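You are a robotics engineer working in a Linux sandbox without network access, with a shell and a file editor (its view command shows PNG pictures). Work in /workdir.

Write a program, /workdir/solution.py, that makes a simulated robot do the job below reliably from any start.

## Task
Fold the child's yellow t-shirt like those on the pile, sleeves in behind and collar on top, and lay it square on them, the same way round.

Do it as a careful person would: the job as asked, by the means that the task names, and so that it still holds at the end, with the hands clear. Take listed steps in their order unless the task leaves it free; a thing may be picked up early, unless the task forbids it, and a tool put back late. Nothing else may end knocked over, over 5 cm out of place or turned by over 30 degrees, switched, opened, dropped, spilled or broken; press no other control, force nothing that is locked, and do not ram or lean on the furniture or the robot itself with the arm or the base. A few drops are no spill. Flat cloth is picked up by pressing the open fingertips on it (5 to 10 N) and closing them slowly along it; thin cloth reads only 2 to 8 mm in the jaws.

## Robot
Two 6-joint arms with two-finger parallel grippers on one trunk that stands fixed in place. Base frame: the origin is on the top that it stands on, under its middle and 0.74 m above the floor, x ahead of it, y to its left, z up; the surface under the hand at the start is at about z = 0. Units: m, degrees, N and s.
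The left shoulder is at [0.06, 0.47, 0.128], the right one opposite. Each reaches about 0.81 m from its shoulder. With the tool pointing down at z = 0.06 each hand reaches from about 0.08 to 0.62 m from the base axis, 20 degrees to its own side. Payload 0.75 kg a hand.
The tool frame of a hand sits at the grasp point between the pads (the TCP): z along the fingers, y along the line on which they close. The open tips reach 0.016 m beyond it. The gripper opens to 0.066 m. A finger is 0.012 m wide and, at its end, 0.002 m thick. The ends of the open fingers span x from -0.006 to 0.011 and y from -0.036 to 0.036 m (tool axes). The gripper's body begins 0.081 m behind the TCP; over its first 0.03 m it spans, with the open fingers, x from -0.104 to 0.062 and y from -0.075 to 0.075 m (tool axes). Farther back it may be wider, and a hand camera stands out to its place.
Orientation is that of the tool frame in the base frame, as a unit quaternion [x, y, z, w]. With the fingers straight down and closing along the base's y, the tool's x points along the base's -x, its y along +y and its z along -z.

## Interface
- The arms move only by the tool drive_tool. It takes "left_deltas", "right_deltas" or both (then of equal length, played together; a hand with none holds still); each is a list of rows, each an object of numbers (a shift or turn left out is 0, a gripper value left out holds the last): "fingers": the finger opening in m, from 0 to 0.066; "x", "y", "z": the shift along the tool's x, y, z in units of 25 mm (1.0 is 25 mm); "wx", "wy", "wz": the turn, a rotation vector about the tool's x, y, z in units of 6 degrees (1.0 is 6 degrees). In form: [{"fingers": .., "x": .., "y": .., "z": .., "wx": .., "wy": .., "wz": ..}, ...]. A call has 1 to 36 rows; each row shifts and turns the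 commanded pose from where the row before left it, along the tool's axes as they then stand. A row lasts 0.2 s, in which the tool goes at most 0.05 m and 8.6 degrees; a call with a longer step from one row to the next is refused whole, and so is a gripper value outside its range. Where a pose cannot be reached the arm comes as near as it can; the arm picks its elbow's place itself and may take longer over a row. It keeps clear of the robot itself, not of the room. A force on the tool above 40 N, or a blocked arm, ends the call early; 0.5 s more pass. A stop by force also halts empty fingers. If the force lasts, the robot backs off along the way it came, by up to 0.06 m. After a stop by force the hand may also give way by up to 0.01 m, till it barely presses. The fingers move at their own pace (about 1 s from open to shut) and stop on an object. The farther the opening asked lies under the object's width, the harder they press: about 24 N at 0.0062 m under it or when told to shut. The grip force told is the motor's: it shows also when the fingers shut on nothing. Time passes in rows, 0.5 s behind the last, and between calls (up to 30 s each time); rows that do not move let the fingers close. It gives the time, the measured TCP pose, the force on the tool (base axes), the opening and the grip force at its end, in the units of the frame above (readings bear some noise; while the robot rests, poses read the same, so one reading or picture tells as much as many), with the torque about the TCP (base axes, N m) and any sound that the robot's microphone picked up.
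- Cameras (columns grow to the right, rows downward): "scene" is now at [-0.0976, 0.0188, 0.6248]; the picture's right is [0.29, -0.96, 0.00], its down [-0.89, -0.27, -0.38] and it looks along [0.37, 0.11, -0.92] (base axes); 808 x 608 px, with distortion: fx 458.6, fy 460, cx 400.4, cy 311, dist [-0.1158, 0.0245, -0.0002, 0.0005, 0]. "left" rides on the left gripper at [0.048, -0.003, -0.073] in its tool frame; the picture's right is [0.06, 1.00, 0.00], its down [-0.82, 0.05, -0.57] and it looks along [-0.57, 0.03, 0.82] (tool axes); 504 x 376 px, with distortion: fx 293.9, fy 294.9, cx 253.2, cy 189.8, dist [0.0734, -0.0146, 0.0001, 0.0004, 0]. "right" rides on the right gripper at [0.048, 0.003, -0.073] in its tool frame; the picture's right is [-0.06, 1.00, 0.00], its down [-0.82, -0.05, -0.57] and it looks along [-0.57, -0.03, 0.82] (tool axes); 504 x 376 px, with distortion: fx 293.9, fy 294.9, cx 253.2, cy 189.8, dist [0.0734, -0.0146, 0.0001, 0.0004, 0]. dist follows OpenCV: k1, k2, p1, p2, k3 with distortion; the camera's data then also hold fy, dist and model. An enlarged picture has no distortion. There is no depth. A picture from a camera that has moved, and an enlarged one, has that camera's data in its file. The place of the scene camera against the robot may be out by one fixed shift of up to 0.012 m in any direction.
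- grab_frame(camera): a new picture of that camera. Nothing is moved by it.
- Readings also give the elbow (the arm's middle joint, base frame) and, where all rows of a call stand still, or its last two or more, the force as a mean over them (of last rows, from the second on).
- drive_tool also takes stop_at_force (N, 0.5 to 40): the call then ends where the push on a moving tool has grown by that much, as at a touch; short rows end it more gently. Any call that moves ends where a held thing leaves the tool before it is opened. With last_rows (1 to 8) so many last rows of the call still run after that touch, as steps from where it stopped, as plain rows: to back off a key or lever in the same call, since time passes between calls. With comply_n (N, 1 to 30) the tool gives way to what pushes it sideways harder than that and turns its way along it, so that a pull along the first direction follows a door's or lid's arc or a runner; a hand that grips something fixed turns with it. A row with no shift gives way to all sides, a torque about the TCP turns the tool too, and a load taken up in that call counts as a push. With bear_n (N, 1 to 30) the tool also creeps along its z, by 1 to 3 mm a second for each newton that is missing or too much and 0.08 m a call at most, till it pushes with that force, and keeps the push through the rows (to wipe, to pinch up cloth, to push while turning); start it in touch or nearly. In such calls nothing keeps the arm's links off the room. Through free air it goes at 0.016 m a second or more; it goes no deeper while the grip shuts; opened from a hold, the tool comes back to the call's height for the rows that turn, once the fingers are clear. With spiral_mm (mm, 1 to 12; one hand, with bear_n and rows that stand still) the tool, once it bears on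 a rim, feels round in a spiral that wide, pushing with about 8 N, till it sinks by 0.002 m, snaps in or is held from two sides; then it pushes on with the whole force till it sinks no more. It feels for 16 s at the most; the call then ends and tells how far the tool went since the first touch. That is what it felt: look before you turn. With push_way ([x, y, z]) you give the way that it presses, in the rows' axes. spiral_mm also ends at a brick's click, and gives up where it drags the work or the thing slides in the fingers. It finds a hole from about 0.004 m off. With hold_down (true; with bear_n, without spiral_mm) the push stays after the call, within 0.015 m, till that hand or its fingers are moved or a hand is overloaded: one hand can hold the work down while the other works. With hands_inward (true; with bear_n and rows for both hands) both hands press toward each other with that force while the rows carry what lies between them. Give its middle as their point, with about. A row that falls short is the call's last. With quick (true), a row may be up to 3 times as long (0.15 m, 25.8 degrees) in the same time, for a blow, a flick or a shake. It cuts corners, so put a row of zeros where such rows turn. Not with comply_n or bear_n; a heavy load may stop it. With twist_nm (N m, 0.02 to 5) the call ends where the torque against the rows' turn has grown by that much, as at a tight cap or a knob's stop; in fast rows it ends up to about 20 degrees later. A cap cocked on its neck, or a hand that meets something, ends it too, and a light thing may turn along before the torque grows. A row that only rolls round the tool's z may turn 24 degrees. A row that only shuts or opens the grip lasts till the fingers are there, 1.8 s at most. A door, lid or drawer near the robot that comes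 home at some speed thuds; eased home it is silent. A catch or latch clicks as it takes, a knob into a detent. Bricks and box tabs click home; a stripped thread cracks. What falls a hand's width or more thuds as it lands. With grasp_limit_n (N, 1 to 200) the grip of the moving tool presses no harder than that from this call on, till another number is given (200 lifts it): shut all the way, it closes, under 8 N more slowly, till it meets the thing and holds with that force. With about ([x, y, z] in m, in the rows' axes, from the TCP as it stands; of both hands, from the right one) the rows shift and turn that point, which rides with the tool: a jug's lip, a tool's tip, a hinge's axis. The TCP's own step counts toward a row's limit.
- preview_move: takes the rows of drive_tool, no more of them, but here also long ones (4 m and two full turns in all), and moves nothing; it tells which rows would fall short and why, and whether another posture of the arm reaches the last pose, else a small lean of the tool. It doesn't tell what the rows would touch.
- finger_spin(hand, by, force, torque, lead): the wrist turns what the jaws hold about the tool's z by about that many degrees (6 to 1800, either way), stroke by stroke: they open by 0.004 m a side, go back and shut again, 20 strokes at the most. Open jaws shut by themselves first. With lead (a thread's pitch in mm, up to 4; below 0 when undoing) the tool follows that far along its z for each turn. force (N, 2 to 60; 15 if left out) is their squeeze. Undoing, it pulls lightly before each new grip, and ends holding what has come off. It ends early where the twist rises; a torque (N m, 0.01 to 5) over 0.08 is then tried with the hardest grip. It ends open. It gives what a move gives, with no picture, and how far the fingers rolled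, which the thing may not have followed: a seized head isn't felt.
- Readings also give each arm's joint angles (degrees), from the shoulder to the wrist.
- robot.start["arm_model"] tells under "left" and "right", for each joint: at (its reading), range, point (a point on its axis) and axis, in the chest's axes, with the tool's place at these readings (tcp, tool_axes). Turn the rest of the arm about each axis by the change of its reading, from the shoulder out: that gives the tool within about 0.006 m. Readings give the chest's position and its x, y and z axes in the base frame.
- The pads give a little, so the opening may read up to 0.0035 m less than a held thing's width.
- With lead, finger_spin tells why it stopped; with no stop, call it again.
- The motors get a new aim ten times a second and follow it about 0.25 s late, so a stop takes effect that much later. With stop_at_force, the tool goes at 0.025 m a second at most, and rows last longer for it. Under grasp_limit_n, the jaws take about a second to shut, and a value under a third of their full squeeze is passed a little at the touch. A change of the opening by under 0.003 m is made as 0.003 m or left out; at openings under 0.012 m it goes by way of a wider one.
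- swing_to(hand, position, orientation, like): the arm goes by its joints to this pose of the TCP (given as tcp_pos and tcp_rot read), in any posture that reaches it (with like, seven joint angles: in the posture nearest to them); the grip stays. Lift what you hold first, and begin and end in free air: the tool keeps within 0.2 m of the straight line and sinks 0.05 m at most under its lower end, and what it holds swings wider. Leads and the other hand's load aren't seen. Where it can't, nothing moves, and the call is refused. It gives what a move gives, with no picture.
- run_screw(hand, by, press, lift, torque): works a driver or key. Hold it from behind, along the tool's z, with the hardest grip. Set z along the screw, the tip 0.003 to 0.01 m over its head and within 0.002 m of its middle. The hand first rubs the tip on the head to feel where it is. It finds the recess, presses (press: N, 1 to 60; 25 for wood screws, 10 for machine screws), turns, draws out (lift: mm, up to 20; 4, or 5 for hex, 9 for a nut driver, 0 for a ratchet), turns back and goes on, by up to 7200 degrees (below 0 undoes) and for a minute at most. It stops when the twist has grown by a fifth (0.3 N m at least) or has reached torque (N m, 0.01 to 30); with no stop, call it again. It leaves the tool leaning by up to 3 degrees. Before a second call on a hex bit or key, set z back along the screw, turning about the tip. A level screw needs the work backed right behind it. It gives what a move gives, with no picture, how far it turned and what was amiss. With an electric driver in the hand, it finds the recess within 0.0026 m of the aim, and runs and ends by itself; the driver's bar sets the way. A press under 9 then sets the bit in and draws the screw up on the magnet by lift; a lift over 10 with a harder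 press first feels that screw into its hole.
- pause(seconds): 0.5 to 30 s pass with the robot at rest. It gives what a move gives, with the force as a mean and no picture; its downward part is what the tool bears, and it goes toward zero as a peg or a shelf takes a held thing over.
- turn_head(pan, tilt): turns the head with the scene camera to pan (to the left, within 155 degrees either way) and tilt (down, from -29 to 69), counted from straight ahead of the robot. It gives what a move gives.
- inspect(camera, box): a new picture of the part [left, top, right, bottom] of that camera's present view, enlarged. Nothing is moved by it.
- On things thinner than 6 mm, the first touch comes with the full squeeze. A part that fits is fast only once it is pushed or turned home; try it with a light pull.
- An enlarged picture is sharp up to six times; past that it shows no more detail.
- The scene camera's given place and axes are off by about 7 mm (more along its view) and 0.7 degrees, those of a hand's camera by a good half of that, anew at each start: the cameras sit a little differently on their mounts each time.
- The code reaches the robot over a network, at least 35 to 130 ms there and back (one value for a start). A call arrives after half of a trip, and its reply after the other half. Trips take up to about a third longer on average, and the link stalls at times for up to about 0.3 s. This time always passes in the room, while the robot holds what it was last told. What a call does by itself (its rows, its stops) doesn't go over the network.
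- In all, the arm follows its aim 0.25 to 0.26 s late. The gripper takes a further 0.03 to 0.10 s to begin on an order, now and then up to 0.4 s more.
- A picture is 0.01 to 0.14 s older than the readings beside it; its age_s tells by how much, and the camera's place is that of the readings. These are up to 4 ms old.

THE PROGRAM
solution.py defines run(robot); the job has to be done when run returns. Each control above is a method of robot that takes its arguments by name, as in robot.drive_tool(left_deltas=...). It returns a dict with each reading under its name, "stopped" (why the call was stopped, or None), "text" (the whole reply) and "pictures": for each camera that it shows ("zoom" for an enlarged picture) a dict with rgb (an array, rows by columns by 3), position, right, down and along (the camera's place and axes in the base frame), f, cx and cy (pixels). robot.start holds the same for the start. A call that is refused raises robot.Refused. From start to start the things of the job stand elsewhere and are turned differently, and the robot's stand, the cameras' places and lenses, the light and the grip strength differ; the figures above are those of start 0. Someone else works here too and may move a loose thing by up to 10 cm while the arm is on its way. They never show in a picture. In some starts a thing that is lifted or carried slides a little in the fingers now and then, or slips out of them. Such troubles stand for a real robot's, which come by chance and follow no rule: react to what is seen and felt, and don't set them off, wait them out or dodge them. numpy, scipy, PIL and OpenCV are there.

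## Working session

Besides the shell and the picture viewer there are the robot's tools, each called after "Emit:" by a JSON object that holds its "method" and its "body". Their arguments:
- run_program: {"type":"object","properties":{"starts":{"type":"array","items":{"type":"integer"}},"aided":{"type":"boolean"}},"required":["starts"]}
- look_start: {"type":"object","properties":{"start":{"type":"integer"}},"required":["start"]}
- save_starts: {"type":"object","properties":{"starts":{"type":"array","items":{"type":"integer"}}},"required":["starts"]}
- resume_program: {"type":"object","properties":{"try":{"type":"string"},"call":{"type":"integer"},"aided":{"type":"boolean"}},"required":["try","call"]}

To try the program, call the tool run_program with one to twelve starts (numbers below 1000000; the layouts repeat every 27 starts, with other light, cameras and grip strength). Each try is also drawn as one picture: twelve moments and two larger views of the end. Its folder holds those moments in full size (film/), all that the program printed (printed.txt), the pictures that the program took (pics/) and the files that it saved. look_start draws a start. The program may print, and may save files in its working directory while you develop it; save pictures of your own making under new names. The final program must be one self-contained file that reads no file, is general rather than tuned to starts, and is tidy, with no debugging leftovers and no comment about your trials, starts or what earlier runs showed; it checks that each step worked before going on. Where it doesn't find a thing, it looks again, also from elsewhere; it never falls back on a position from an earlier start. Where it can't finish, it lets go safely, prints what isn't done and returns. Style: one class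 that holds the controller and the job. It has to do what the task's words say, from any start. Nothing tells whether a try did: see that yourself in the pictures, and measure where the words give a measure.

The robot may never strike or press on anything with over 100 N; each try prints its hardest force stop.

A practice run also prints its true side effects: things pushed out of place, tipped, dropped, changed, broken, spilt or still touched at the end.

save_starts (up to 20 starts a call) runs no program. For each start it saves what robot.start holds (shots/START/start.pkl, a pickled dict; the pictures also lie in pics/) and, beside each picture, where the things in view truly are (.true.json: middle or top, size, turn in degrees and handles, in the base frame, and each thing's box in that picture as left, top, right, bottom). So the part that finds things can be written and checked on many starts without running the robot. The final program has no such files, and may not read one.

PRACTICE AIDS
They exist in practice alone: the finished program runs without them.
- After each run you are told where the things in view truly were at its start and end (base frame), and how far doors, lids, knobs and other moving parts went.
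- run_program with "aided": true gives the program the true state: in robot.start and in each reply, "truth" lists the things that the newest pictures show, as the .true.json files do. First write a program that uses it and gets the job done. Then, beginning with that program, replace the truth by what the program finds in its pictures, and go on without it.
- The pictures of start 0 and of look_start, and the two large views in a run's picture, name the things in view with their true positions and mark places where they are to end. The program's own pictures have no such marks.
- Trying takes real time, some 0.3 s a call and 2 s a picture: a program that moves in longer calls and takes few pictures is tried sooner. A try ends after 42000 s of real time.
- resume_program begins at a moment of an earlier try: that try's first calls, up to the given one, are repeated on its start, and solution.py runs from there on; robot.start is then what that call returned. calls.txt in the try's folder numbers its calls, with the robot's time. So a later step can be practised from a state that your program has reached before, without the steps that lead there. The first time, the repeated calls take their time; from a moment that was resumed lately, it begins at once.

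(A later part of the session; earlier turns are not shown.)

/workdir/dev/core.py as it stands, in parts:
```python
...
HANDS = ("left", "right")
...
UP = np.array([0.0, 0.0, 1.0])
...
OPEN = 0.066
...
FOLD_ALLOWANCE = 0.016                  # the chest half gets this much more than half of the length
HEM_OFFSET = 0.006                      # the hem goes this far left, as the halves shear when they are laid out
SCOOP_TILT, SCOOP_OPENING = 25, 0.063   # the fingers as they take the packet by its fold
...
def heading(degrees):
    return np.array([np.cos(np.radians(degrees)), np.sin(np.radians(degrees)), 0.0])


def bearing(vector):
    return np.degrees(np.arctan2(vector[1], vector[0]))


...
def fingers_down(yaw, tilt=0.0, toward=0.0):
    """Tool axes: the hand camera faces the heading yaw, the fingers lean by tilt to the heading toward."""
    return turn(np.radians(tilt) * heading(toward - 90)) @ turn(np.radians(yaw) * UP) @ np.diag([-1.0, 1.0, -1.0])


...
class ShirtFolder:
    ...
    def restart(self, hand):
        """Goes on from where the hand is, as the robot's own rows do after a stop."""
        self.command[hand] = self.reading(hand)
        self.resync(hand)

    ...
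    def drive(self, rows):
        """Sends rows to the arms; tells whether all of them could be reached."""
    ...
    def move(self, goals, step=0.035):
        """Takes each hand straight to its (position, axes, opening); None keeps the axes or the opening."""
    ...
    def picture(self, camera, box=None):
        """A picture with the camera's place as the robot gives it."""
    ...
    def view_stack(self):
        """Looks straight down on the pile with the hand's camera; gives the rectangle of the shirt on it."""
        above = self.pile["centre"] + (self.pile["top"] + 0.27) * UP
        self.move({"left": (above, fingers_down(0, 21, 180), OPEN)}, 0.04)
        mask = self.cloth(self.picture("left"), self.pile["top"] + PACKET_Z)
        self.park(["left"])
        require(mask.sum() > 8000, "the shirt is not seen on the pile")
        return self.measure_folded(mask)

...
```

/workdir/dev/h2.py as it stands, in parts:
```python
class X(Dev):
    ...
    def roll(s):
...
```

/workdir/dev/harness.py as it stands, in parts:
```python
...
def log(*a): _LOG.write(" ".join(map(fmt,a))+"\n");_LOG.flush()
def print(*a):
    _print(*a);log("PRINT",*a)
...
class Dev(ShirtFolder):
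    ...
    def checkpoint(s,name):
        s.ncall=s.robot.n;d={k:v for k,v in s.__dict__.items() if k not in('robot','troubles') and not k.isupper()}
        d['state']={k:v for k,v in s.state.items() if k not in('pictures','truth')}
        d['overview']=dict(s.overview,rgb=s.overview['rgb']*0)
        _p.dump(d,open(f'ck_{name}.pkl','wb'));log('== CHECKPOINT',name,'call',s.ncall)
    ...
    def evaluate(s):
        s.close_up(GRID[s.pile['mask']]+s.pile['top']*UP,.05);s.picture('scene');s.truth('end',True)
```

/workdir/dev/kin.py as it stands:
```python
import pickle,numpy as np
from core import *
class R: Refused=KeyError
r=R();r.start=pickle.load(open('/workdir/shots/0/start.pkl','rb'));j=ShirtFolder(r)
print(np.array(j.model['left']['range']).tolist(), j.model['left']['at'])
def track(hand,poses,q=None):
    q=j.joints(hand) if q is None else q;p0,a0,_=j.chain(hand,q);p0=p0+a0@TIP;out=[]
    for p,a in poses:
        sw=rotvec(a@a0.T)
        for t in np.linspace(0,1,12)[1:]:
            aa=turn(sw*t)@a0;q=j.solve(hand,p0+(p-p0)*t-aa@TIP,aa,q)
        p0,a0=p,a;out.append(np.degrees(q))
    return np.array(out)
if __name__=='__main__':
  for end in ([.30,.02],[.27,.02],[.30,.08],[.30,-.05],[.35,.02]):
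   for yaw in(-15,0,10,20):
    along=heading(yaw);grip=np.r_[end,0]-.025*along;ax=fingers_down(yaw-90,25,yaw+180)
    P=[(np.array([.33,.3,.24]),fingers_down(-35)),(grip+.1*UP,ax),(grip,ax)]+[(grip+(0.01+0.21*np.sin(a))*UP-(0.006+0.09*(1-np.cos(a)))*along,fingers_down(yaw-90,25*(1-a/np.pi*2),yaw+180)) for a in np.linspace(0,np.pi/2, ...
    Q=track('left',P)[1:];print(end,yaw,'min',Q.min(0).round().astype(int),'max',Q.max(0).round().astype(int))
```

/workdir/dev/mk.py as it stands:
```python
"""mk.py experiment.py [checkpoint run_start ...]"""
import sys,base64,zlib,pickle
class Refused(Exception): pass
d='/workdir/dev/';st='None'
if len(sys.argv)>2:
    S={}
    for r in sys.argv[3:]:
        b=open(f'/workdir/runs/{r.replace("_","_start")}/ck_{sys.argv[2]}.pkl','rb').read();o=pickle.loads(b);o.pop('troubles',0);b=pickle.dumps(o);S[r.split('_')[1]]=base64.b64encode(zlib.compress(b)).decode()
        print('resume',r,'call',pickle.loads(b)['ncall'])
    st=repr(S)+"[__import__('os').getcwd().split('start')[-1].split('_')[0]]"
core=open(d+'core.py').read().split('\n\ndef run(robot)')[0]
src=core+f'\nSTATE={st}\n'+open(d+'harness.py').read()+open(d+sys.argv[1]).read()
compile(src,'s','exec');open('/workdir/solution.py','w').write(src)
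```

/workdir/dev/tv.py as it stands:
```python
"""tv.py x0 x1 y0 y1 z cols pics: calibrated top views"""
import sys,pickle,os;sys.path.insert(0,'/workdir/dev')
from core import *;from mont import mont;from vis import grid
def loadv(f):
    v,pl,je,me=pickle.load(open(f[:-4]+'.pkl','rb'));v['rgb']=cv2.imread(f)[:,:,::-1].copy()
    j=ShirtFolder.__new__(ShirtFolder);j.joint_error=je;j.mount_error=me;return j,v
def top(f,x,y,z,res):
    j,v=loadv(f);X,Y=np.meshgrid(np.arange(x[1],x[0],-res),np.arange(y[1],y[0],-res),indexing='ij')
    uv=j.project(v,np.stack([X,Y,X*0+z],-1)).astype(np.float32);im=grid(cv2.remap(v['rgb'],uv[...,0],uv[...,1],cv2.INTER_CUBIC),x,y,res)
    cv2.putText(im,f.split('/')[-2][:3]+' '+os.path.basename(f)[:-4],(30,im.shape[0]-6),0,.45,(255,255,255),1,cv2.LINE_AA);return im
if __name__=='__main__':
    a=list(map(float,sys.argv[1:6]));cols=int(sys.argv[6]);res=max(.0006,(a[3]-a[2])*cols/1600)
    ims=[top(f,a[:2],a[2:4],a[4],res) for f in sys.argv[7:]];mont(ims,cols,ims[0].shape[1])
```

View /workdir/m.png

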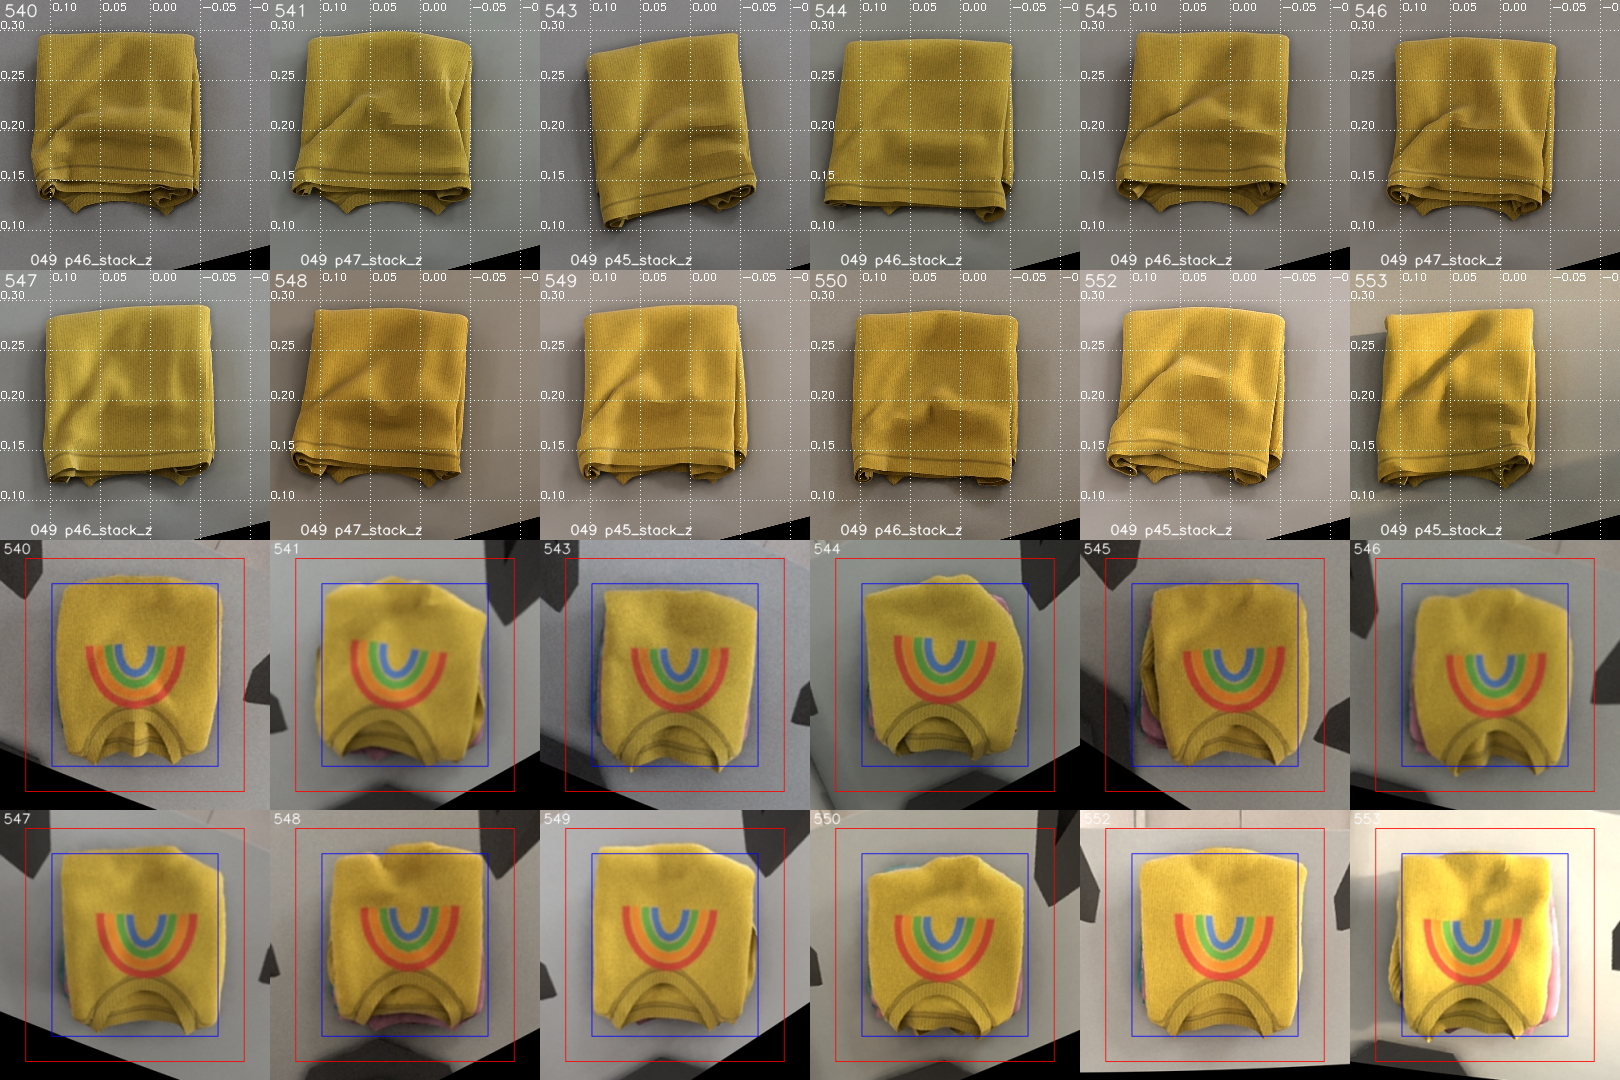

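```bash
cd /workdir; for s in 540 547 552; do grep '>>' runs/049_start$s/log.txt -A1 | cut -c1-220; done; sed -n '/CHECKPOINT half/,$p' runs/049_start553/log.txt | cut -c1-200; grep MISFIT runs/049_*/log.txt
```

```text
   >> left hand out of reach, approached as far as the arm can: row 7 (row 7: joint 5 at its end (1 is at the shoulder); short by 0.006 m and 2.0 degrees)
   pic p55_evaluate_l
   >> left hand out of reach, approached as far as the arm can: row 7 (row 7: joint 5 at its end (1 is at the shoulder); short by 0.006 m and 3.0 degrees)
   pic p55_evaluate_l
   >> left hand out of reach, approached as far as the arm can: row 7 (row 7: joint 5 at its end (1 is at the shoulder); short by 0.005 m and 2.0 degrees)
   pic p54_evaluate_l
== CHECKPOINT half call 111
   pic p44_stack_s
   pic p45_stack_z
FOLDED length=0.1770 width=0.1528 jut=0.0039 collar=[113  45   0] end=[289  39   0] ang=-1.9 L [79 80 77 76 76 74 75] R [-79 -78 -78 -77 -76 -75 -72]
TRUTH f {'name': 'yellow t-shirt', 'centre': [0.221, 0.035, 0.012], 'corners': [[0.125, 0.116, 0.013], [0.136, -0.033, 0.027], [0.297, -0.037, 0.021], [0.288, 0.106, 0.021]], 'top_z': 0.038, 'lies_ope
#114 touch_dow l t152 r928 [264  38 104] e [-1  1  1] F [-7.3, 11.5, -2.2] op 63.0 
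#115 touch_dow l t153 r929 [264  36  54] e [ 0 -1  1] F [0.1, -1.1, 3.2] op 63.0 
   pic p46_touch_down_s
#117 touch_dow l t155 r939 [264  37  11] e [0 0 1] F [3.1, -2.2, 7.5] op 62.7 
#118 take_pack l t156 r971 [261  36   1] e [ 2 -1  5] F [4.2, -3.8, 12.8] op 5.8 
#119 shut l t157 r992 [261  36   1] e [ 2 -1  5] F [1.5, 1.8, 12.4] op 5.0 
#120 take_pack l t160 r1107 [169  40 218] e [ 0 -1 -2] F [3.0, -12.5, 3.8] op 4.6 
#121 bring_ove l t163 r1211 [250  71 240] e [0 1 0] F [-4.5, 10.4, -6.3] op 4.6 
   pic p47_bring_over_pile_s
PILE length=0.1703 width=0.1510 jut=0.0047 collar=[189 410   0] end=[356 446   0] top=0.0430 ang=12.3 [273 428   0]
   pic p48_bring_over_pile_z
PILE length=0.1706 width=0.1532 jut=0.0052 collar=[189 412   0] end=[357 442   0] top=0.0430 ang=10.2 [273 427   0]
#124 bring_ove l t168 r1299 [270 150 241] e [0 0 0] F [5.1, -8.7, 3.8] op 4.8 
CLEAR -0.0280 -0.0061
CLEAR -0.0280 -0.0061
#125 bring_ove l t170 r1429 [180 410 242] e [-3 -1  2] F [6.7, -1.9, 1.6] op 4.6 
   pic p49_pile_moved_s
CLEAR -0.0280 -0.0061
#127 lay_packe l t174 r1524 [304 426  64] e [ 1 -2  1] F [-5.1, -1.3, 2.1] op 4.6 
CLEAR 0.0000 0.0061
   pic p50_draw_into_place_z
#129 draw_into l t176 r1541 [323 428  64] e [ 1 -3  1] F [-7.8, -1.2, 0.9] op 4.6 
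   pic p51_draw_into_place_z
#131 draw_into l t177 r1555 [334 430  64] e [ 0 -2  1] F [-9.4, -0.6, 0.5] op 4.6 
   pic p52_draw_into_place_z
#133 release l t178 r1567 [334 431  64] e [ 0 -2  1] F [-8.6, -0.7, 0.9] op 29.7 
#134 lay_packe l t180 r1575 [369 436  78] e [ 1 -2  0] F [0.7, -0.1, -3.9] op 29.7 
#135 lay_packe l t182 r1577 [368 438 179] e [-1  1  1] F [7.9, -0.1, 2.0] op 29.7 
   pic p53_pile_moved_s
   pic p54_evaluate_l
OVER length=0.1863 width=0.1468 jut=0.0032 collar=[181 421   0] end=[367 442   0] ang=6.3 L [66 76 76 73 72 72 72] R [-73 -75 -74 -75 -71 -73 -72]
TRUTH f {'name': 'yellow t-shirt', 'centre': [0.292, 0.43, 0.057], 'corners': [[0.189, 0.472, 0.054], [0.219, 0.351, 0.049], [0.373, 0.378, 0.066], [0.348, 0.508, 0.064]], 'top_z': 0.08, 'lies_open': 
PRINT The shirt lies folded on the pile.
   pic p55_evaluate_z
   pic p56_evaluate_s
TRUTH end {'name': 'yellow t-shirt', 'centre': [0.292, 0.43, 0.057], 'corners': [[0.189, 0.472, 0.054], [0.219, 0.351, 0.049], [0.373, 0.378, 0.066], [0.348, 0.508, 0.064]], 'top_z': 0.08, 'lies_open'
TRUTH end {'name': 'folded pink t-shirt', 'centre': [0.278, 0.417, 0.03], 'size': [0.163, 0.178, 0.02], 'yaw': 100.0, 'tilt': 0, 'foot_top_z': [0.02, 0.04]}
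TRUTH end {'name': 'folded teal t-shirt', 'centre': [0.278, 0.421, 0.01], 'size': [0.163, 0.178, 0.02], 'yaw': 97.0, 'tilt': 0, 'foot_top_z': [-0.002, 0.022]}
runs/049_start540/log.txt:MISFIT 0.0006
runs/049_start541/log.txt:MISFIT 0.0006
runs/049_start543/log.txt:MISFIT 0.0007
runs/049_start544/log.txt:MISFIT 0.0005
runs/049_start545/log.txt:MISFIT 0.0007
runs/049_start546/log.txt:MISFIT 0.0005
runs/049_start547/log.txt:MISFIT 0.0005
runs/049_start548/log.txt:MISFIT 0.0006
runs/049_start549/log.txt:MISFIT 0.0007
runs/049_start550/log.txt:MISFIT 0.0007
runs/049_start552/log.txt:MISFIT 0.0007
runs/049_start553/log.txt:MISFIT 0.0007
```

```bash
cd /workdir/dev; cat > perr.py <<'E'
import sys,glob,re,ast,numpy as np
from core import *
R=[]
for run in sys.argv[1:]:
  for d in sorted(glob.glob(f'/workdir/runs/{run}_start*'),key=lambda d:int(d.split('start')[-1])):
    L=open(d+'/log.txt').read()
    if 'BACKOUT' in L: continue
    E=[ast.literal_eval(l.split(' ',2)[2]) for l in L.split('\n') if l.startswith('TRUTH end')];T=[t for t in E if 'pink' in t['name']][0];Y=[t for t in E if 'yellow' in t['name']][0]
    le,w,top,a,c=re.findall(r'PILE length=(\S+) width=(\S+).*top=(\S+) ang=(\S+) \[(.*?)\]',L)[-1];c=np.array(c.split(),float)
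    A=heading(T['yaw']-90);B=np.cross(UP,A);e=c-np.array(T['centre'])*1e3;y=(np.array(Y['centre'])-T['centre'])*1e3
    R.append([int(run),int(d.split('start')[-1]),T['yaw']-90,float(le)*1e3,float(w)*1e3,float(top)*1e3,float(a)-T['yaw']+90,e@A,e@B,y@A,y@B])
R=np.array(R);np.set_printoptions(suppress=True,linewidth=150)
print('run start yaw len wid top dang eA eB yA yB');print(R.mean(0).round(1));print(R.std(0).round(1));print(R[np.argsort(-abs(R[:,-1]))[:8]].round());print(R[np.argsort(-abs(R[:,-2]))[:8]].round());print(np.corrcoef(R[:,[5,7,8,9,10]].T).round(2))
E
python3 perr.py 021 022 023 024 025 044 048 049
```

```text
run start yaw len wid top dang eA eB yA yB
[ 32.2 314.5  -3.7 171.2 155.2  35.9   0.4   0.3   4.   14.3  -1.1]
[ 11.8 168.6  23.8   0.9   1.6   2.2   0.9   4.2   3.    5.    4.3]
[[ 23. 171. -30. 172. 157.  33.   2.  -2.   7.   5. -11.]
 [ 49. 545.  36. 172. 154.  36.   0.   4.   1.  13. -11.]
 [ 25. 391.  10. 170. 155.  39.   0.  -5.   7.  20.  11.]
 [ 23. 163. -26. 172. 156.  35.   2.  -1.   2.  13. -10.]
 [ 49. 553.  10. 171. 153.  43.   0.  -3.  11.  16.  10.]
 [ 22. 109. -26. 171. 155.  36.   1.  -0.   3.  20. -10.]
 [ 22. 143. -24. 170. 154.  36.   0.  -4.   2.  21.  -8.]
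 [ 25. 325. -26. 172. 156.  36.   0.  -1.   5.  14.   8.]]
[[ 22. 116. -24. 171. 154.  37.   1.  -5.   3.  33.   5.]
 [ 24. 305. -24. 170. 154.  37.   1.  -5.   4.  27.   0.]
 [ 25. 359. -24. 169. 153.  36.   2.  -8.   2.  25.  -1.]
 [ 49. 548. -24. 173. 155.  33.   2.  -3.   3.  24.   1.]
 [ 23. 162.  23. 172. 154.  35.  -0.   8.   0.  23.  -1.]
 [ 24. 251. -24. 170. 154.  36.   0.  -4.   5.  22.   7.]
 [ 23. 165.  25. 171. 155.  39.   1.   1.   9.  22.   2.]
 [ 48. 521. -24. 173. 155.  35.   2.  -3.   3.  22.   1.]]
[[ 1.    0.16 -0.05  0.1   0.27]
 [ 0.16  1.   -0.46 -0.28 -0.34]
 [-0.05 -0.46  1.    0.06  0.26]
 [ 0.1  -0.28  0.06  1.    0.23]
 [ 0.27 -0.34  0.26  0.23  1.  ]]
```

```bash
cd /workdir/dev; cat > k3.py <<'E'
from kin import *
park=(np.array([.33,.3,.24]),fingers_down(-35))
piles=[(.295,.366,23),(.255,.354,-26),(.312,.305,3),(.28,.391,25),(.275,.416,-25),(.247,.363,36),(.306,.344,22),(.237,.358,-24),(.327,.365,0),(.33,.3,-30),(.33,.42,-20),(.33,.3,36)]
for x,y,yaw in piles:
    print(x,y,yaw,[int(track('left',[park,(np.array([x,y,.037+h]),fingers_down(w,t,w+180))])[-1][5]) for h,w,t in((.27,0,21),(.25,0,21),(.25,yaw,20),(.24,yaw,20))])
E
python3 k3.py
```

```text
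[[-175.0, 175.0], [-104.0, 70.0], [0.0, 0.0], [2.0, 178.0], [-175.0, 175.0], [-105.0, 126.0], [-175.0, 175.0]] [39.88, 4.72, 0.0, 88.73, 0.01, 87.91, 39.68]
0.295 0.366 23 [124, 120, 116, 114]
0.255 0.354 -26 [123, 119, 120, 118]
0.312 0.305 3 [124, 120, 119, 117]
0.28 0.391 25 [124, 120, 116, 115]
0.275 0.416 -25 [125, 121, 120, 118]
0.247 0.363 36 [123, 119, 113, 111]
0.306 0.344 22 [124, 120, 116, 114]
0.237 0.358 -24 [123, 119, 120, 118]
0.327 0.365 0 [126, 121, 121, 119]
0.33 0.3 -30 [126, 122, 124, 122]
0.33 0.42 -20 [126, 122, 121, 119]
0.33 0.3 36 [126, 122, 112, 110]
```

```bash
cd /workdir/dev; python3 - <<'E'
s=open('core.py').read()
def rep(a,b):
    global s
    assert s.count(a)==1,a
    s=s.replace(a,b)
rep("HEM_OFFSET = 0.006","HEM_OFFSET = 0.004")
rep('''        above = self.pile["centre"] + (self.pile["top"] + 0.27) * UP
        self.move({"left": (above, fingers_down(0, 21, 180), OPEN)}, 0.04)''','''        above, yaw = self.pile["centre"] + (self.pile["top"] + 0.24) * UP, bearing(self.pile["along"])
        self.move({"left": (above, fingers_down(yaw, 20, yaw + 180), OPEN)}, 0.04)''')
open('core.py','w').write(s)
E
cat > h15.py <<'E'
class X(Dev):
    F=None
    def fold_side(s,hand,h):
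        s.checkpoint('open' if hand=='right' else 'one');super().fold_side(hand,h)
    def fold_in_half(s):
        s.checkpoint('two');super().fold_in_half()
    def stack(s):
        s.checkpoint('half');super().stack()
    def follow(s,paths):
        n=_s._getframe(1).f_code.co_name;f=s.F;N=len(next(iter(paths.values())))
        if f and f[0]=='slip' and f[1]==n and f[2] in paths and N>6:
            s.F=None;k=int(N*f[3]);super().follow({h:p[:k] for h,p in paths.items()});log('FAULT',f)
            s.drive({f[2]:[{'fingers':.05},{},{},{'fingers':0.}]});s.picture('scene')
            for h in paths: s.restart(h)
            raise RuntimeError('the arm was stopped (slip)')
        super().follow(paths)
    def touch_down(s,grips,*a):
        n=_s._getframe(1).f_code.co_name;f=s.F
        if f and f[0]=='miss' and f[1]==n and f[2] in grips:
            s.F=None;log('FAULT',f);grips=dict(grips);grips[f[2]]=(grips[f[2]][0]+f[3],grips[f[2]][1])
        super().touch_down(grips,*a)
    def pile_moved(s):
        if s.F and s.F[0]=='abort':
            s.F=None;log('FAULT abort');raise RuntimeError('abort')
        if s.F and s.F[0]=='moved':
            s.F=None;log('FAULT moved');s.pile['mask']=np.roll(s.pile['mask'],30,0);r=super().pile_moved();log('moved?',r);return r
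        return super().pile_moved()
    def find_shirt(s,h):
        if s.F and s.F[0]=='blind' and s.shirt:
            s.F=('blind',s.F[1]-1) if s.F[1]>1 else ('bar',);log('FAULT blind');raise RuntimeError('blind')
        return super().find_shirt(h)
    def park(s,hands=HANDS):
        n=_s._getframe(1).f_code.co_name
        if s.F==('bar',) and n=='smooth_cuff':
            s.F=('bar2',hands[0]);raise RuntimeError('bar')
        if s.F==('bar2',hands[0]) and n=='withdraw':
            s.F=('moved',);log('FAULT bar');raise RuntimeError('bar')
        super().park(hands)
def run(robot):
    import os
    s=X(robot);v=V[int(os.getcwd().split('start')[-1].split('_')[0])%27];log(v);s.F=v;s.run()
    if s.pile: s.evaluate()
V=[('slip','carry_sleeve','right',.3),('slip','carry_sleeve','left',.6),('slip','carry_sleeve','right',.85),('miss','take_hem','right',[.04,0,0]),
   ('slip','lay_hem','left',.2),('slip','lay_hem','right',.5),('slip','lay_hem','left',.85),('miss','take_packet','left',[.07,0,0]),
   ('slip','take_packet','left',.25),('abort',),('blind',2),('slip','lay_packet','left',.7)]
E
python3 mk.py h15.py && echo ok
```

```text
ok
```

Emit:
{"method": "run_program", "body": {"starts": [567,568,569,570,571,572,573,574,575,576,577,578], "aided": true}}

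```text
start 567: the program ran to its end; ended at 299 s after 199 calls; force stops 0; side effects: none; picture: runs/050_start567/film.png
truly, at the start (base frame, m): yellow t-shirt middle [0.241, 0.02, 0.002], its own corners (two of the hem, then the upper outer ends) [[0.424, 0.155, 0.002], [0.423, -0.114, 0.005], [0.154, -0.189, 0.003], [0.154, 0.229, 0.003]], the middle of its top edge [0.081, 0.02, 0.002], 100% lying open; folded pink t-shirt middle [0.295, 0.366, 0.03], turned 113.0 degrees; folded teal t-shirt middle [0.295, 0.369, 0.01], turned 110.0 degrees
truly, at the end (base frame, m): yellow t-shirt middle [0.285, 0.062, 0.009], its own corners (two of the hem, then the upper outer ends) [[0.455, 0.057, 0.01], [0.423, -0.019, 0.013], [0.227, 0.143, 0.023], [0.212, 0.121, 0.015]], the middle of its top edge [0.133, 0.092, 0.002], 47% lying open; folded pink t-shirt middle [0.295, 0.366, 0.03], turned 113.0 degrees; folded teal t-shirt middle [0.295, 0.369, 0.01], turned 110.0 degrees
Stopped: the place is out of the arm's reach. Not done: folding the shirt in half, laying it square on the pile.

start 568: the program ran to its end; ended at 148 s after 114 calls; force stops 0; side effects: none; picture: runs/050_start568/film.png
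truly, at the start (base frame, m): yellow t-shirt middle [0.241, 0.02, 0.002], its own corners (two of the hem, then the upper outer ends) [[0.424, 0.155, 0.002], [0.423, -0.114, 0.005], [0.154, -0.189, 0.003], [0.154, 0.229, 0.003]], the middle of its top edge [0.081, 0.02, 0.002], 100% lying open; folded pink t-shirt middle [0.255, 0.354, 0.03], turned 64.0 degrees; folded teal t-shirt middle [0.262, 0.362, 0.01], turned 62.0 degrees
truly, at the end (base frame, m): yellow t-shirt middle [0.245, -0.011, 0.008], its own corners (two of the hem, then the upper outer ends) [[0.416, 0.056, 0.015], [0.402, -0.126, 0.002], [0.226, -0.05, 0.035], [0.188, -0.045, 0.011]], the middle of its top edge [0.104, -0.03, 0.002], 64% lying open; folded pink t-shirt middle [0.255, 0.354, 0.03], turned 64.0 degrees; folded teal t-shirt middle [0.262, 0.362, 0.01], turned 62.0 degrees
Stopped: the collar is not in sight. Not done: folding the right side in, folding the shirt in half, laying it square on the pile.

start 569: the program ran to its end; ended at 141 s after 98 calls; force stops 0; side effects: none; picture: runs/050_start569/film.png
truly, at the start (base frame, m): yellow t-shirt middle [0.241, 0.02, 0.002], its own corners (two of the hem, then the upper outer ends) [[0.424, 0.155, 0.002], [0.423, -0.114, 0.005], [0.154, -0.189, 0.003], [0.154, 0.229, 0.003]], the middle of its top edge [0.081, 0.02, 0.002], 100% lying open; folded pink t-shirt middle [0.312, 0.305, 0.03], turned 93.0 degrees; folded teal t-shirt middle [0.313, 0.313, 0.01], turned 91.0 degrees
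truly, at the end (base frame, m): yellow t-shirt middle [0.207, 0.07, 0.005], its own corners (two of the hem, then the upper outer ends) [[0.411, 0.176, 0.008], [0.347, -0.083, 0.004], [0.066, -0.084, 0.003], [0.144, 0.098, 0.005]], the middle of its top edge [0.059, 0.135, 0.002], 80% lying open; folded pink t-shirt middle [0.312, 0.305, 0.03], turned 93.0 degrees; folded teal t-shirt middle [0.313, 0.313, 0.01], turned 91.0 degrees
Stopped: the collar is not in sight. Not done: folding the left side in, folding the right side in, folding the shirt in half, laying it square on the pile.

start 570: the program ran to its end; ended at 221 s after 158 calls; force stops 0; side effects: none; picture: runs/050_start570/film.png
truly, at the start (base frame, m): yellow t-shirt middle [0.241, 0.02, 0.002], its own corners (two of the hem, then the upper outer ends) [[0.423, 0.155, 0.002], [0.424, -0.114, 0.005], [0.154, -0.189, 0.003], [0.153, 0.229, 0.003]], the middle of its top edge [0.081, 0.02, 0.002], 100% lying open; folded pink t-shirt middle [0.28, 0.391, 0.03], turned 115.0 degrees; folded teal t-shirt middle [0.279, 0.394, 0.01], turned 112.0 degrees
truly, at the end (base frame, m): yellow t-shirt middle [0.288, 0.398, 0.055], its own corners (two of the hem, then the upper outer ends) [[0.22, 0.326, 0.044], [0.184, 0.422, 0.042], [0.298, 0.363, 0.065], [0.266, 0.428, 0.054]], the middle of its top edge [0.206, 0.359, 0.046], 27% lying open; folded pink t-shirt middle [0.28, 0.391, 0.03], turned 115.0 degrees; folded teal t-shirt middle [0.279, 0.394, 0.01], turned 112.0 degrees
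The shirt lies folded on the pile.

start 571: the program ran to its end; ended at 234 s after 167 calls; force stops 0; side effects: none; picture: runs/050_start571/film.png
truly, at the start (base frame, m): yellow t-shirt middle [0.241, 0.02, 0.002], its own corners (two of the hem, then the upper outer ends) [[0.424, 0.155, 0.002], [0.423, -0.114, 0.005], [0.154, -0.189, 0.003], [0.154, 0.229, 0.003]], the middle of its top edge [0.081, 0.02, 0.002], 100% lying open; folded pink t-shirt middle [0.275, 0.416, 0.03], turned 65.0 degrees; folded teal t-shirt middle [0.282, 0.425, 0.01], turned 62.0 degrees
truly, at the end (base frame, m): yellow t-shirt middle [0.279, 0.409, 0.058], its own corners (two of the hem, then the upper outer ends) [[0.179, 0.407, 0.042], [0.249, 0.482, 0.048], [0.266, 0.381, 0.056], [0.247, 0.456, 0.064]], the middle of its top edge [0.2, 0.449, 0.044], 27% lying open; folded pink t-shirt middle [0.275, 0.416, 0.03], turned 65.0 degrees; folded teal t-shirt middle [0.282, 0.425, 0.01], turned 62.0 degrees
The shirt lies folded on the pile.

start 572: the program ran to its end; ended at 193 s after 140 calls; force stops 0; side effects: none; picture: runs/050_start572/film.png
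truly, at the start (base frame, m): yellow t-shirt middle [0.241, 0.02, 0.002], its own corners (two of the hem, then the upper outer ends) [[0.424, 0.155, 0.002], [0.423, -0.114, 0.005], [0.154, -0.189, 0.003], [0.154, 0.229, 0.003]], the middle of its top edge [0.081, 0.02, 0.002], 100% lying open; folded pink t-shirt middle [0.247, 0.363, 0.03], turned 126.0 degrees; folded teal t-shirt middle [0.246, 0.374, 0.01], turned 123.0 degrees
truly, at the end (base frame, m): yellow t-shirt middle [0.282, 0.025, 0.009], its own corners (two of the hem, then the upper outer ends) [[0.423, 0.09, 0.005], [0.276, 0.007, 0.028], [0.206, 0.05, 0.016], [0.226, -0.03, 0.009]], the middle of its top edge [0.142, 0.001, 0.002], 43% lying open; folded pink t-shirt middle [0.247, 0.363, 0.03], turned 126.0 degrees; folded teal t-shirt middle [0.246, 0.374, 0.01], turned 123.0 degrees
Stopped: the place is out of the arm's reach. Not done: folding the shirt in half, laying it square on the pile.

start 573: the program ran to its end; ended at 172 s after 136 calls; force stops 0; side effects: child tee is still touched; picture: runs/050_start573/film.png
truly, at the start (base frame, m): yellow t-shirt middle [0.241, 0.02, 0.002], its own corners (two of the hem, then the upper outer ends) [[0.423, 0.155, 0.002], [0.424, -0.114, 0.005], [0.154, -0.189, 0.003], [0.153, 0.229, 0.003]], the middle of its top edge [0.081, 0.02, 0.002], 100% lying open; folded pink t-shirt middle [0.298, 0.396, 0.03], turned 106.0 degrees; folded teal t-shirt middle [0.298, 0.399, 0.01], turned 103.0 degrees
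truly, at the end (base frame, m): yellow t-shirt middle [0.283, 0.011, 0.009], its own corners (two of the hem, then the upper outer ends) [[0.285, -0.048, 0.025], [0.446, -0.045, 0.01], [0.223, 0.056, 0.022], [0.213, -0.018, 0.01]], the middle of its top edge [0.141, 0.024, 0.002], 44% lying open
Stopped: it found no way there; nothing moved. Not done: folding the shirt in half, laying it square on the pile.

start 574: the program ran to its end; ended at 220 s after 165 calls; force stops 0; side effects: none; picture: runs/050_start574/film.png
truly, at the start (base frame, m): yellow t-shirt middle [0.241, 0.02, 0.002], its own corners (two of the hem, then the upper outer ends) [[0.423, 0.155, 0.002], [0.424, -0.114, 0.005], [0.154, -0.189, 0.003], [0.153, 0.229, 0.003]], the middle of its top edge [0.081, 0.02, 0.002], 100% lying open; folded pink t-shirt middle [0.306, 0.344, 0.03], turned 112.0 degrees; folded teal t-shirt middle [0.306, 0.347, 0.01], turned 109.0 degrees
truly, at the end (base frame, m): yellow t-shirt middle [0.318, 0.347, 0.056], its own corners (two of the hem, then the upper outer ends) [[0.242, 0.296, 0.042], [0.211, 0.391, 0.05], [0.323, 0.31, 0.065], [0.297, 0.376, 0.061]], the middle of its top edge [0.233, 0.328, 0.047], 27% lying open; folded pink t-shirt middle [0.307, 0.344, 0.03], turned 112.0 degrees; folded teal t-shirt middle [0.306, 0.347, 0.01], turned 109.0 degrees
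The shirt lies folded on the pile.

start 575: the program ran to its end; ended at 205 s after 161 calls; force stops 0; side effects: none; picture: runs/050_start575/film.png
truly, at the start (base frame, m): yellow t-shirt middle [0.241, 0.02, 0.002], its own corners (two of the hem, then the upper outer ends) [[0.424, 0.155, 0.002], [0.423, -0.114, 0.005], [0.154, -0.189, 0.003], [0.154, 0.229, 0.003]], the middle of its top edge [0.081, 0.02, 0.002], 100% lying open; folded pink t-shirt middle [0.237, 0.358, 0.03], turned 66.0 degrees; folded teal t-shirt middle [0.244, 0.368, 0.01], turned 64.0 degrees
truly, at the end (base frame, m): yellow t-shirt middle [0.253, 0.347, 0.057], its own corners (two of the hem, then the upper outer ends) [[0.175, 0.373, 0.042], [0.192, 0.417, 0.056], [0.228, 0.31, 0.06], [0.266, 0.391, 0.06]], the middle of its top edge [0.172, 0.387, 0.058], 25% lying open; folded pink t-shirt middle [0.237, 0.358, 0.03], turned 66.0 degrees; folded teal t-shirt middle [0.244, 0.368, 0.01], turned 64.0 degrees
The shirt lies folded on the pile.

start 576: the program ran to its end; ended at 238 s after 172 calls; force stops 0; side effects: none; picture: runs/050_start576/film.png
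truly, at the start (base frame, m): yellow t-shirt middle [0.241, 0.02, 0.002], its own corners (two of the hem, then the upper outer ends) [[0.424, 0.155, 0.002], [0.423, -0.114, 0.005], [0.154, -0.189, 0.003], [0.154, 0.229, 0.003]], the middle of its top edge [0.081, 0.02, 0.002], 100% lying open; folded pink t-shirt middle [0.264, 0.353, 0.03], turned 60.0 degrees; folded teal t-shirt middle [0.272, 0.359, 0.01], turned 58.0 degrees
truly, at the end (base frame, m): yellow t-shirt middle [0.261, 0.346, 0.061], its own corners (two of the hem, then the upper outer ends) [[0.18, 0.332, 0.046], [0.215, 0.402, 0.042], [0.213, 0.33, 0.058], [0.234, 0.394, 0.065]], the middle of its top edge [0.188, 0.351, 0.047], 23% lying open; folded pink t-shirt middle [0.264, 0.353, 0.03], turned 60.0 degrees; folded teal t-shirt middle [0.272, 0.359, 0.01], turned 58.0 degrees
The shirt lies on the pile, but is not folded neatly: its edges are not in line with those of the other shirts.

start 577: the program ran to its end; ended at 208 s after 159 calls; force stops 0; side effects: none; picture: runs/050_start577/film.png
truly, at the start (base frame, m): yellow t-shirt middle [0.241, 0.02, 0.002], its own corners (two of the hem, then the upper outer ends) [[0.424, 0.155, 0.002], [0.423, -0.114, 0.005], [0.154, -0.189, 0.003], [0.154, 0.229, 0.003]], the middle of its top edge [0.081, 0.02, 0.002], 100% lying open; folded pink t-shirt middle [0.279, 0.386, 0.03], turned 71.0 degrees; folded teal t-shirt middle [0.285, 0.399, 0.01], turned 68.0 degrees
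truly, at the end (base frame, m): yellow t-shirt middle [0.289, 0.377, 0.055], its own corners (two of the hem, then the upper outer ends) [[0.187, 0.353, 0.042], [0.233, 0.476, 0.042], [0.279, 0.342, 0.066], [0.29, 0.416, 0.055]], the middle of its top edge [0.203, 0.407, 0.042], 29% lying open; folded pink t-shirt middle [0.279, 0.386, 0.03], turned 71.0 degrees; folded teal t-shirt middle [0.285, 0.399, 0.01], turned 68.0 degrees
The shirt lies folded on the pile.

start 578: the program ran to its end; ended at 250 s after 178 calls; force stops 0; side effects: none; picture: runs/050_start578/film.png
truly, at the start (base frame, m): yellow t-shirt middle [0.241, 0.02, 0.002], its own corners (two of the hem, then the upper outer ends) [[0.424, 0.155, 0.002], [0.423, -0.114, 0.005], [0.154, -0.189, 0.003], [0.154, 0.229, 0.003]], the middle of its top edge [0.081, 0.02, 0.002], 100% lying open; folded pink t-shirt middle [0.259, 0.346, 0.03], turned 111.0 degrees; folded teal t-shirt middle [0.259, 0.35, 0.01], turned 108.0 degrees
truly, at the end (base frame, m): yellow t-shirt middle [0.265, 0.347, 0.058], its own corners (two of the hem, then the upper outer ends) [[0.241, 0.299, 0.044], [0.184, 0.348, 0.042], [0.278, 0.308, 0.057], [0.214, 0.369, 0.065]], the middle of its top edge [0.199, 0.289, 0.042], 27% lying open; folded pink t-shirt middle [0.259, 0.346, 0.03], turned 111.0 degrees; folded teal t-shirt middle [0.259, 0.35, 0.01], turned 108.0 degrees
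The shirt lies folded on the pile.
```

```bash
cd /workdir; for s in 567 568 569 572 573; do echo "== $s"; grep -E 'FAULT|BACKOUT|>>|pic |PRINT' runs/050_start$s/log.txt | sed -n '/FAULT/,$p' | cut -c1-170 | awk '/pic /{printf "%s ",$2;next}{print "\n"$0}' | grep -v '^$'; done; cat dev/mont.py
```

```text
== 567
FAULT ('slip', 'carry_sleeve', 'right', 0.3)
p27_follow_s 
BACKOUT RuntimeError: the arm was stopped (slip) ['attempt', '<lambda>', 'fold_side', 'fold_side', 'carry_sleeve', 'follow']
p28_fold_side_s p29_fold_side_z p30_touch_down_s p31_pull_in_z p32_pull_in_z p33_pull_in_z p34_fold_side_s p35_fold_side_z p36_fold_side_s p37_fold_side_z p38_touch_down_s p39_pull_in_z p40_pull_in_z p41_pull_in_z p42_fold_side_s p43_fold_side_z 
BACKOUT RuntimeError: the collar is not in sight ['attempt', '<lambda>', 'fold_side', 'fold_side', 'overhang', 'crease', 'require']
p44_fold_side_s p45_fold_side_z p46_fold_in_half_s p47_fold_in_half_z p48_touch_down_s p49_lay_hem_z 
   >> right hand out of reach, approached as far as the arm can: row 17 (row 17: joint 6 at its end (1 is at the shoulder); short by 0.019 m and 0.0 degrees)
   >> right hand out of reach, approached as far as the arm can: row 1 (row 1: joint 6 at its end (1 is at the shoulder); short by 0.024 m and 2.0 degrees)
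   >> right hand out of reach, approached as far as the arm can: row 1 (row 1: joint 6 at its end (1 is at the shoulder); short by 0.031 m and 2.0 degrees)
   >> right hand out of reach, approached as far as the arm can: row 1 (row 1: joint 6 at its end (1 is at the shoulder); short by 0.037 m and 2.0 degrees)
BACKOUT RuntimeError: the place is out of the arm's reach ['attempt', 'fold_in_half', 'fold_in_half', 'lay_hem', 'follow', 'follow', 'require']
   >> right hand out of reach, approached as far as the arm can: row 1 (row 1: joint 6 at its end (1 is at the shoulder); short by 0.017 m and 2.0 degrees)
   >> right hand out of reach, approached as far as the arm can: row 1 (row 1: joint 6 at its end (1 is at the shoulder); short by 0.009 m and 2.0 degrees)
p50_fold_in_half_s p51_fold_in_half_z p52_touch_down_s p53_lay_hem_z 
   >> right hand out of reach, approached as far as the arm can: row 14 (row 14: joint 6 at its end (1 is at the shoulder); short by 0.013 m and 1.0 degrees)
   >> right hand out of reach, approached as far as the arm can: row 1 (row 1: joint 6 at its end (1 is at the shoulder); short by 0.02 m and 2.0 degrees)
   >> right hand out of reach, approached as far as the arm can: row 1 (row 1: joint 6 at its end (1 is at the shoulder); short by 0.035 m and 2.0 degrees)
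BACKOUT RuntimeError: the place is out of the arm's reach ['attempt', 'fold_in_half', 'fold_in_half', 'lay_hem', 'follow', 'follow', 'require']
   >> right hand out of reach, approached as far as the arm can: row 1 (row 1: joint 6 at its end (1 is at the shoulder); short by 0.012 m and 2.0 degrees)
   >> right hand out of reach, approached as far as the arm can: row 1 (row 1: joint 6 at its end (1 is at the shoulder); short by 0.012 m and 2.0 degrees)
p54_fold_in_half_s p55_fold_in_half_z p56_touch_down_s p57_lay_hem_z 
   >> right hand out of reach, approached as far as the arm can: row 15 (row 15: joint 6 at its end (1 is at the shoulder); short by 0.027 m and 1.0 degrees)
   >> right hand out of reach, approached as far as the arm can: row 1 (row 1: joint 6 at its end (1 is at the shoulder); short by 0.023 m and 2.0 degrees)
   >> right hand out of reach, approached as far as the arm can: row 1 (row 1: joint 6 at its end (1 is at the shoulder); short by 0.038 m and 2.0 degrees)
BACKOUT RuntimeError: the place is out of the arm's reach ['attempt', 'fold_in_half', 'fold_in_half', 'lay_hem', 'follow', 'follow', 'require']
   >> right hand out of reach, approached as far as the arm can: row 1 (row 1: joint 6 at its end (1 is at the shoulder); short by 0.009 m and 2.0 degrees)
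PRINT Stopped: the place is out of the arm's reach. Not done: folding the shirt in half, laying it square on the pile.
p58_evaluate_z p59_evaluate_s 
== 568
FAULT ('slip', 'carry_sleeve', 'left', 0.6)
p34_follow_s 
BACKOUT RuntimeError: the arm was stopped (slip) ['attempt', '<lambda>', 'fold_side', 'fold_side', 'carry_sleeve', 'follow']
p35_fold_side_s p36_fold_side_z p37_touch_down_s p38_pull_in_z 
BACKOUT RuntimeError: the collar is not in sight ['attempt', '<lambda>', 'fold_side', 'fold_side', 'pull_in', 'overhang', 'crease', 'require']
p39_fold_side_s p40_fold_side_z 
BACKOUT RuntimeError: the collar is not in sight ['attempt', '<lambda>', 'fold_side', 'fold_side', 'overhang', 'crease', 'require']
PRINT Stopped: the collar is not in sight. Not done: folding the right side in, folding the shirt in half, laying it square on the pile.
p41_evaluate_z p42_evaluate_s 
== 569
FAULT ('slip', 'carry_sleeve', 'right', 0.85)
p27_follow_s 
BACKOUT RuntimeError: the arm was stopped (slip) ['attempt', '<lambda>', 'fold_side', 'fold_side', 'carry_sleeve', 'follow']
p28_fold_side_s p29_fold_side_z p30_touch_down_s 
   >> stopped in row 4 (right hand): the held thing left the tool; the commanded pose is now the measured one
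BACKOUT RuntimeError: the arm was stopped (stopped in row 4 (right hand): the held thing left the tool; the commanded pose is now the measured one) ['attempt', '<lambda>'
p31_fold_side_s p32_fold_side_z p33_touch_down_s p34_pull_in_z 
BACKOUT RuntimeError: the collar is not in sight ['attempt', '<lambda>', 'fold_side', 'fold_side', 'pull_in', 'overhang', 'crease', 'require']
PRINT Stopped: the collar is not in sight. Not done: folding the left side in, folding the right side in, folding the shirt in half, laying it square on the pile.
p35_evaluate_z p36_evaluate_s 
== 572
FAULT ('slip', 'lay_hem', 'right', 0.5)
p43_follow_s 
BACKOUT RuntimeError: the arm was stopped (slip) ['attempt', 'fold_in_half', 'fold_in_half', 'lay_hem', 'follow']
p44_fold_in_half_s p45_fold_in_half_z 
   >> right hand out of reach, approached as far as the arm can: row 1 (row 1: the arm is stretched; short by 0.017 m and 5.0 degrees)
   >> right hand out of reach, approached as far as the arm can: row 1 (row 1: the arm is stretched; short by 0.02 m and 4.0 degrees)
BACKOUT RuntimeError: the place is out of the arm's reach ['attempt', 'fold_in_half', 'fold_in_half', 'take_hem', 'touch_down', 'touch_down', 'move', 'follow', 'follow', 
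   >> right hand out of reach, approached as far as the arm can: row 1 (row 1: the arm is stretched; short by 0.018 m and 1.0 degrees)
   >> right hand out of reach, approached as far as the arm can: row 1 (row 1: the arm is stretched; short by 0.043 m and 1.0 degrees)
p46_fold_in_half_s p47_fold_in_half_z 
   >> right hand out of reach, approached as far as the arm can: row 1 (row 1: the arm is stretched; short by 0.012 m and 3.0 degrees)
   >> right hand out of reach, approached as far as the arm can: row 1 (row 1: the arm is stretched; short by 0.016 m and 4.0 degrees)
BACKOUT RuntimeError: the place is out of the arm's reach ['attempt', 'fold_in_half', 'fold_in_half', 'take_hem', 'touch_down', 'touch_down', 'move', 'follow', 'follow', 
   >> right hand out of reach, approached as far as the arm can: row 1 (row 1: the arm is stretched; short by 0.02 m and 1.0 degrees)
   >> right hand out of reach, approached as far as the arm can: row 1 (row 1: the arm is stretched; short by 0.036 m and 1.0 degrees)
PRINT Stopped: the place is out of the arm's reach. Not done: folding the shirt in half, laying it square on the pile.
p48_evaluate_z p49_evaluate_s 
== 573
FAULT ('slip', 'lay_hem', 'left', 0.85)
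p43_follow_s 
BACKOUT RuntimeError: the arm was stopped (slip) ['attempt', 'fold_in_half', 'fold_in_half', 'lay_hem', 'follow']
p44_fold_in_half_s p45_fold_in_half_z 
   >> left hand out of reach, approached as far as the arm can: row 1 (row 1: the arm is stretched; short by 0.009 m and 2.0 degrees)
   >> left hand out of reach, approached as far as the arm can: row 1 (row 1: the arm is stretched; short by 0.029 m and 6.0 degrees)
p46_touch_down_s 
BACKOUT RuntimeError: the fingers got no hold of the cloth ['attempt', 'fold_in_half', 'fold_in_half', 'take_hem', 'shut', 'require']
   >> left hand out of reach, approached as far as the arm can: row 2 (row 2: the arm would meet the other arm; short by 0.007 m and 1.0 degrees)
   >> left hand out of reach, approached as far as the arm can: row 1 (row 1: the arm would meet the other arm; short by 0.025 m and 1.0 degrees)
   >> left hand out of reach, approached as far as the arm can: row 1 (row 1: the arm would meet the other arm; short by 0.043 m and 1.0 degrees)
PRINT Stopped: it found no way there; nothing moved. Not done: folding the shirt in half, laying it square on the pile.
p47_evaluate_z p48_evaluate_s 
import sys,cv2,numpy as np,os
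def mont(files,cols=2,w=750,out='/workdir/m.png'):
    ims=[]
    for f in files:
        im=cv2.imread(f) if isinstance(f,str) else f
        im=cv2.resize(im,(w,int(w*im.shape[0]/im.shape[1])),interpolation=cv2.INTER_AREA if im.shape[1]>w else cv2.INTER_CUBIC)
        if isinstance(f,str): cv2.putText(im,os.path.basename(f)[:-4],(4,16),0,.5,(255,255,255),1,cv2.LINE_AA)
        ims.append(im)
    h=max(i.shape[0] for i in ims)
    ims=[np.pad(i,((0,h-i.shape[0]),(0,0),(0,0))) for i in ims]
    while len(ims)%cols: ims.append(ims[0]*0)
    cv2.imwrite(out,np.vstack([np.hstack(ims[i:i+cols]) for i in range(0,len(ims),cols)]))
if __name__=='__main__': mont(sys.argv[3:],int(sys.argv[1]),int(sys.argv[2]))
```

```bash
cd /workdir; R=runs/050_start; python3 dev/tv.py 0.0 0.5 -0.25 0.27 0.008 5 ${R}567/p29*.png ${R}567/p31*.png ${R}567/p35*.png ${R}567/p39*.png ${R}567/p45*.png ${R}568/p34*.png ${R}568/p36*.png ${R}568/p38*.png ${R}568/p40*.png ${R}572/p45*.png ${R}569/p29*.png ${R}569/p32*.png ${R}569/p34*.png ${R}573/p45*.png ${R}573/p48*.png
```

```text
(no output)
```

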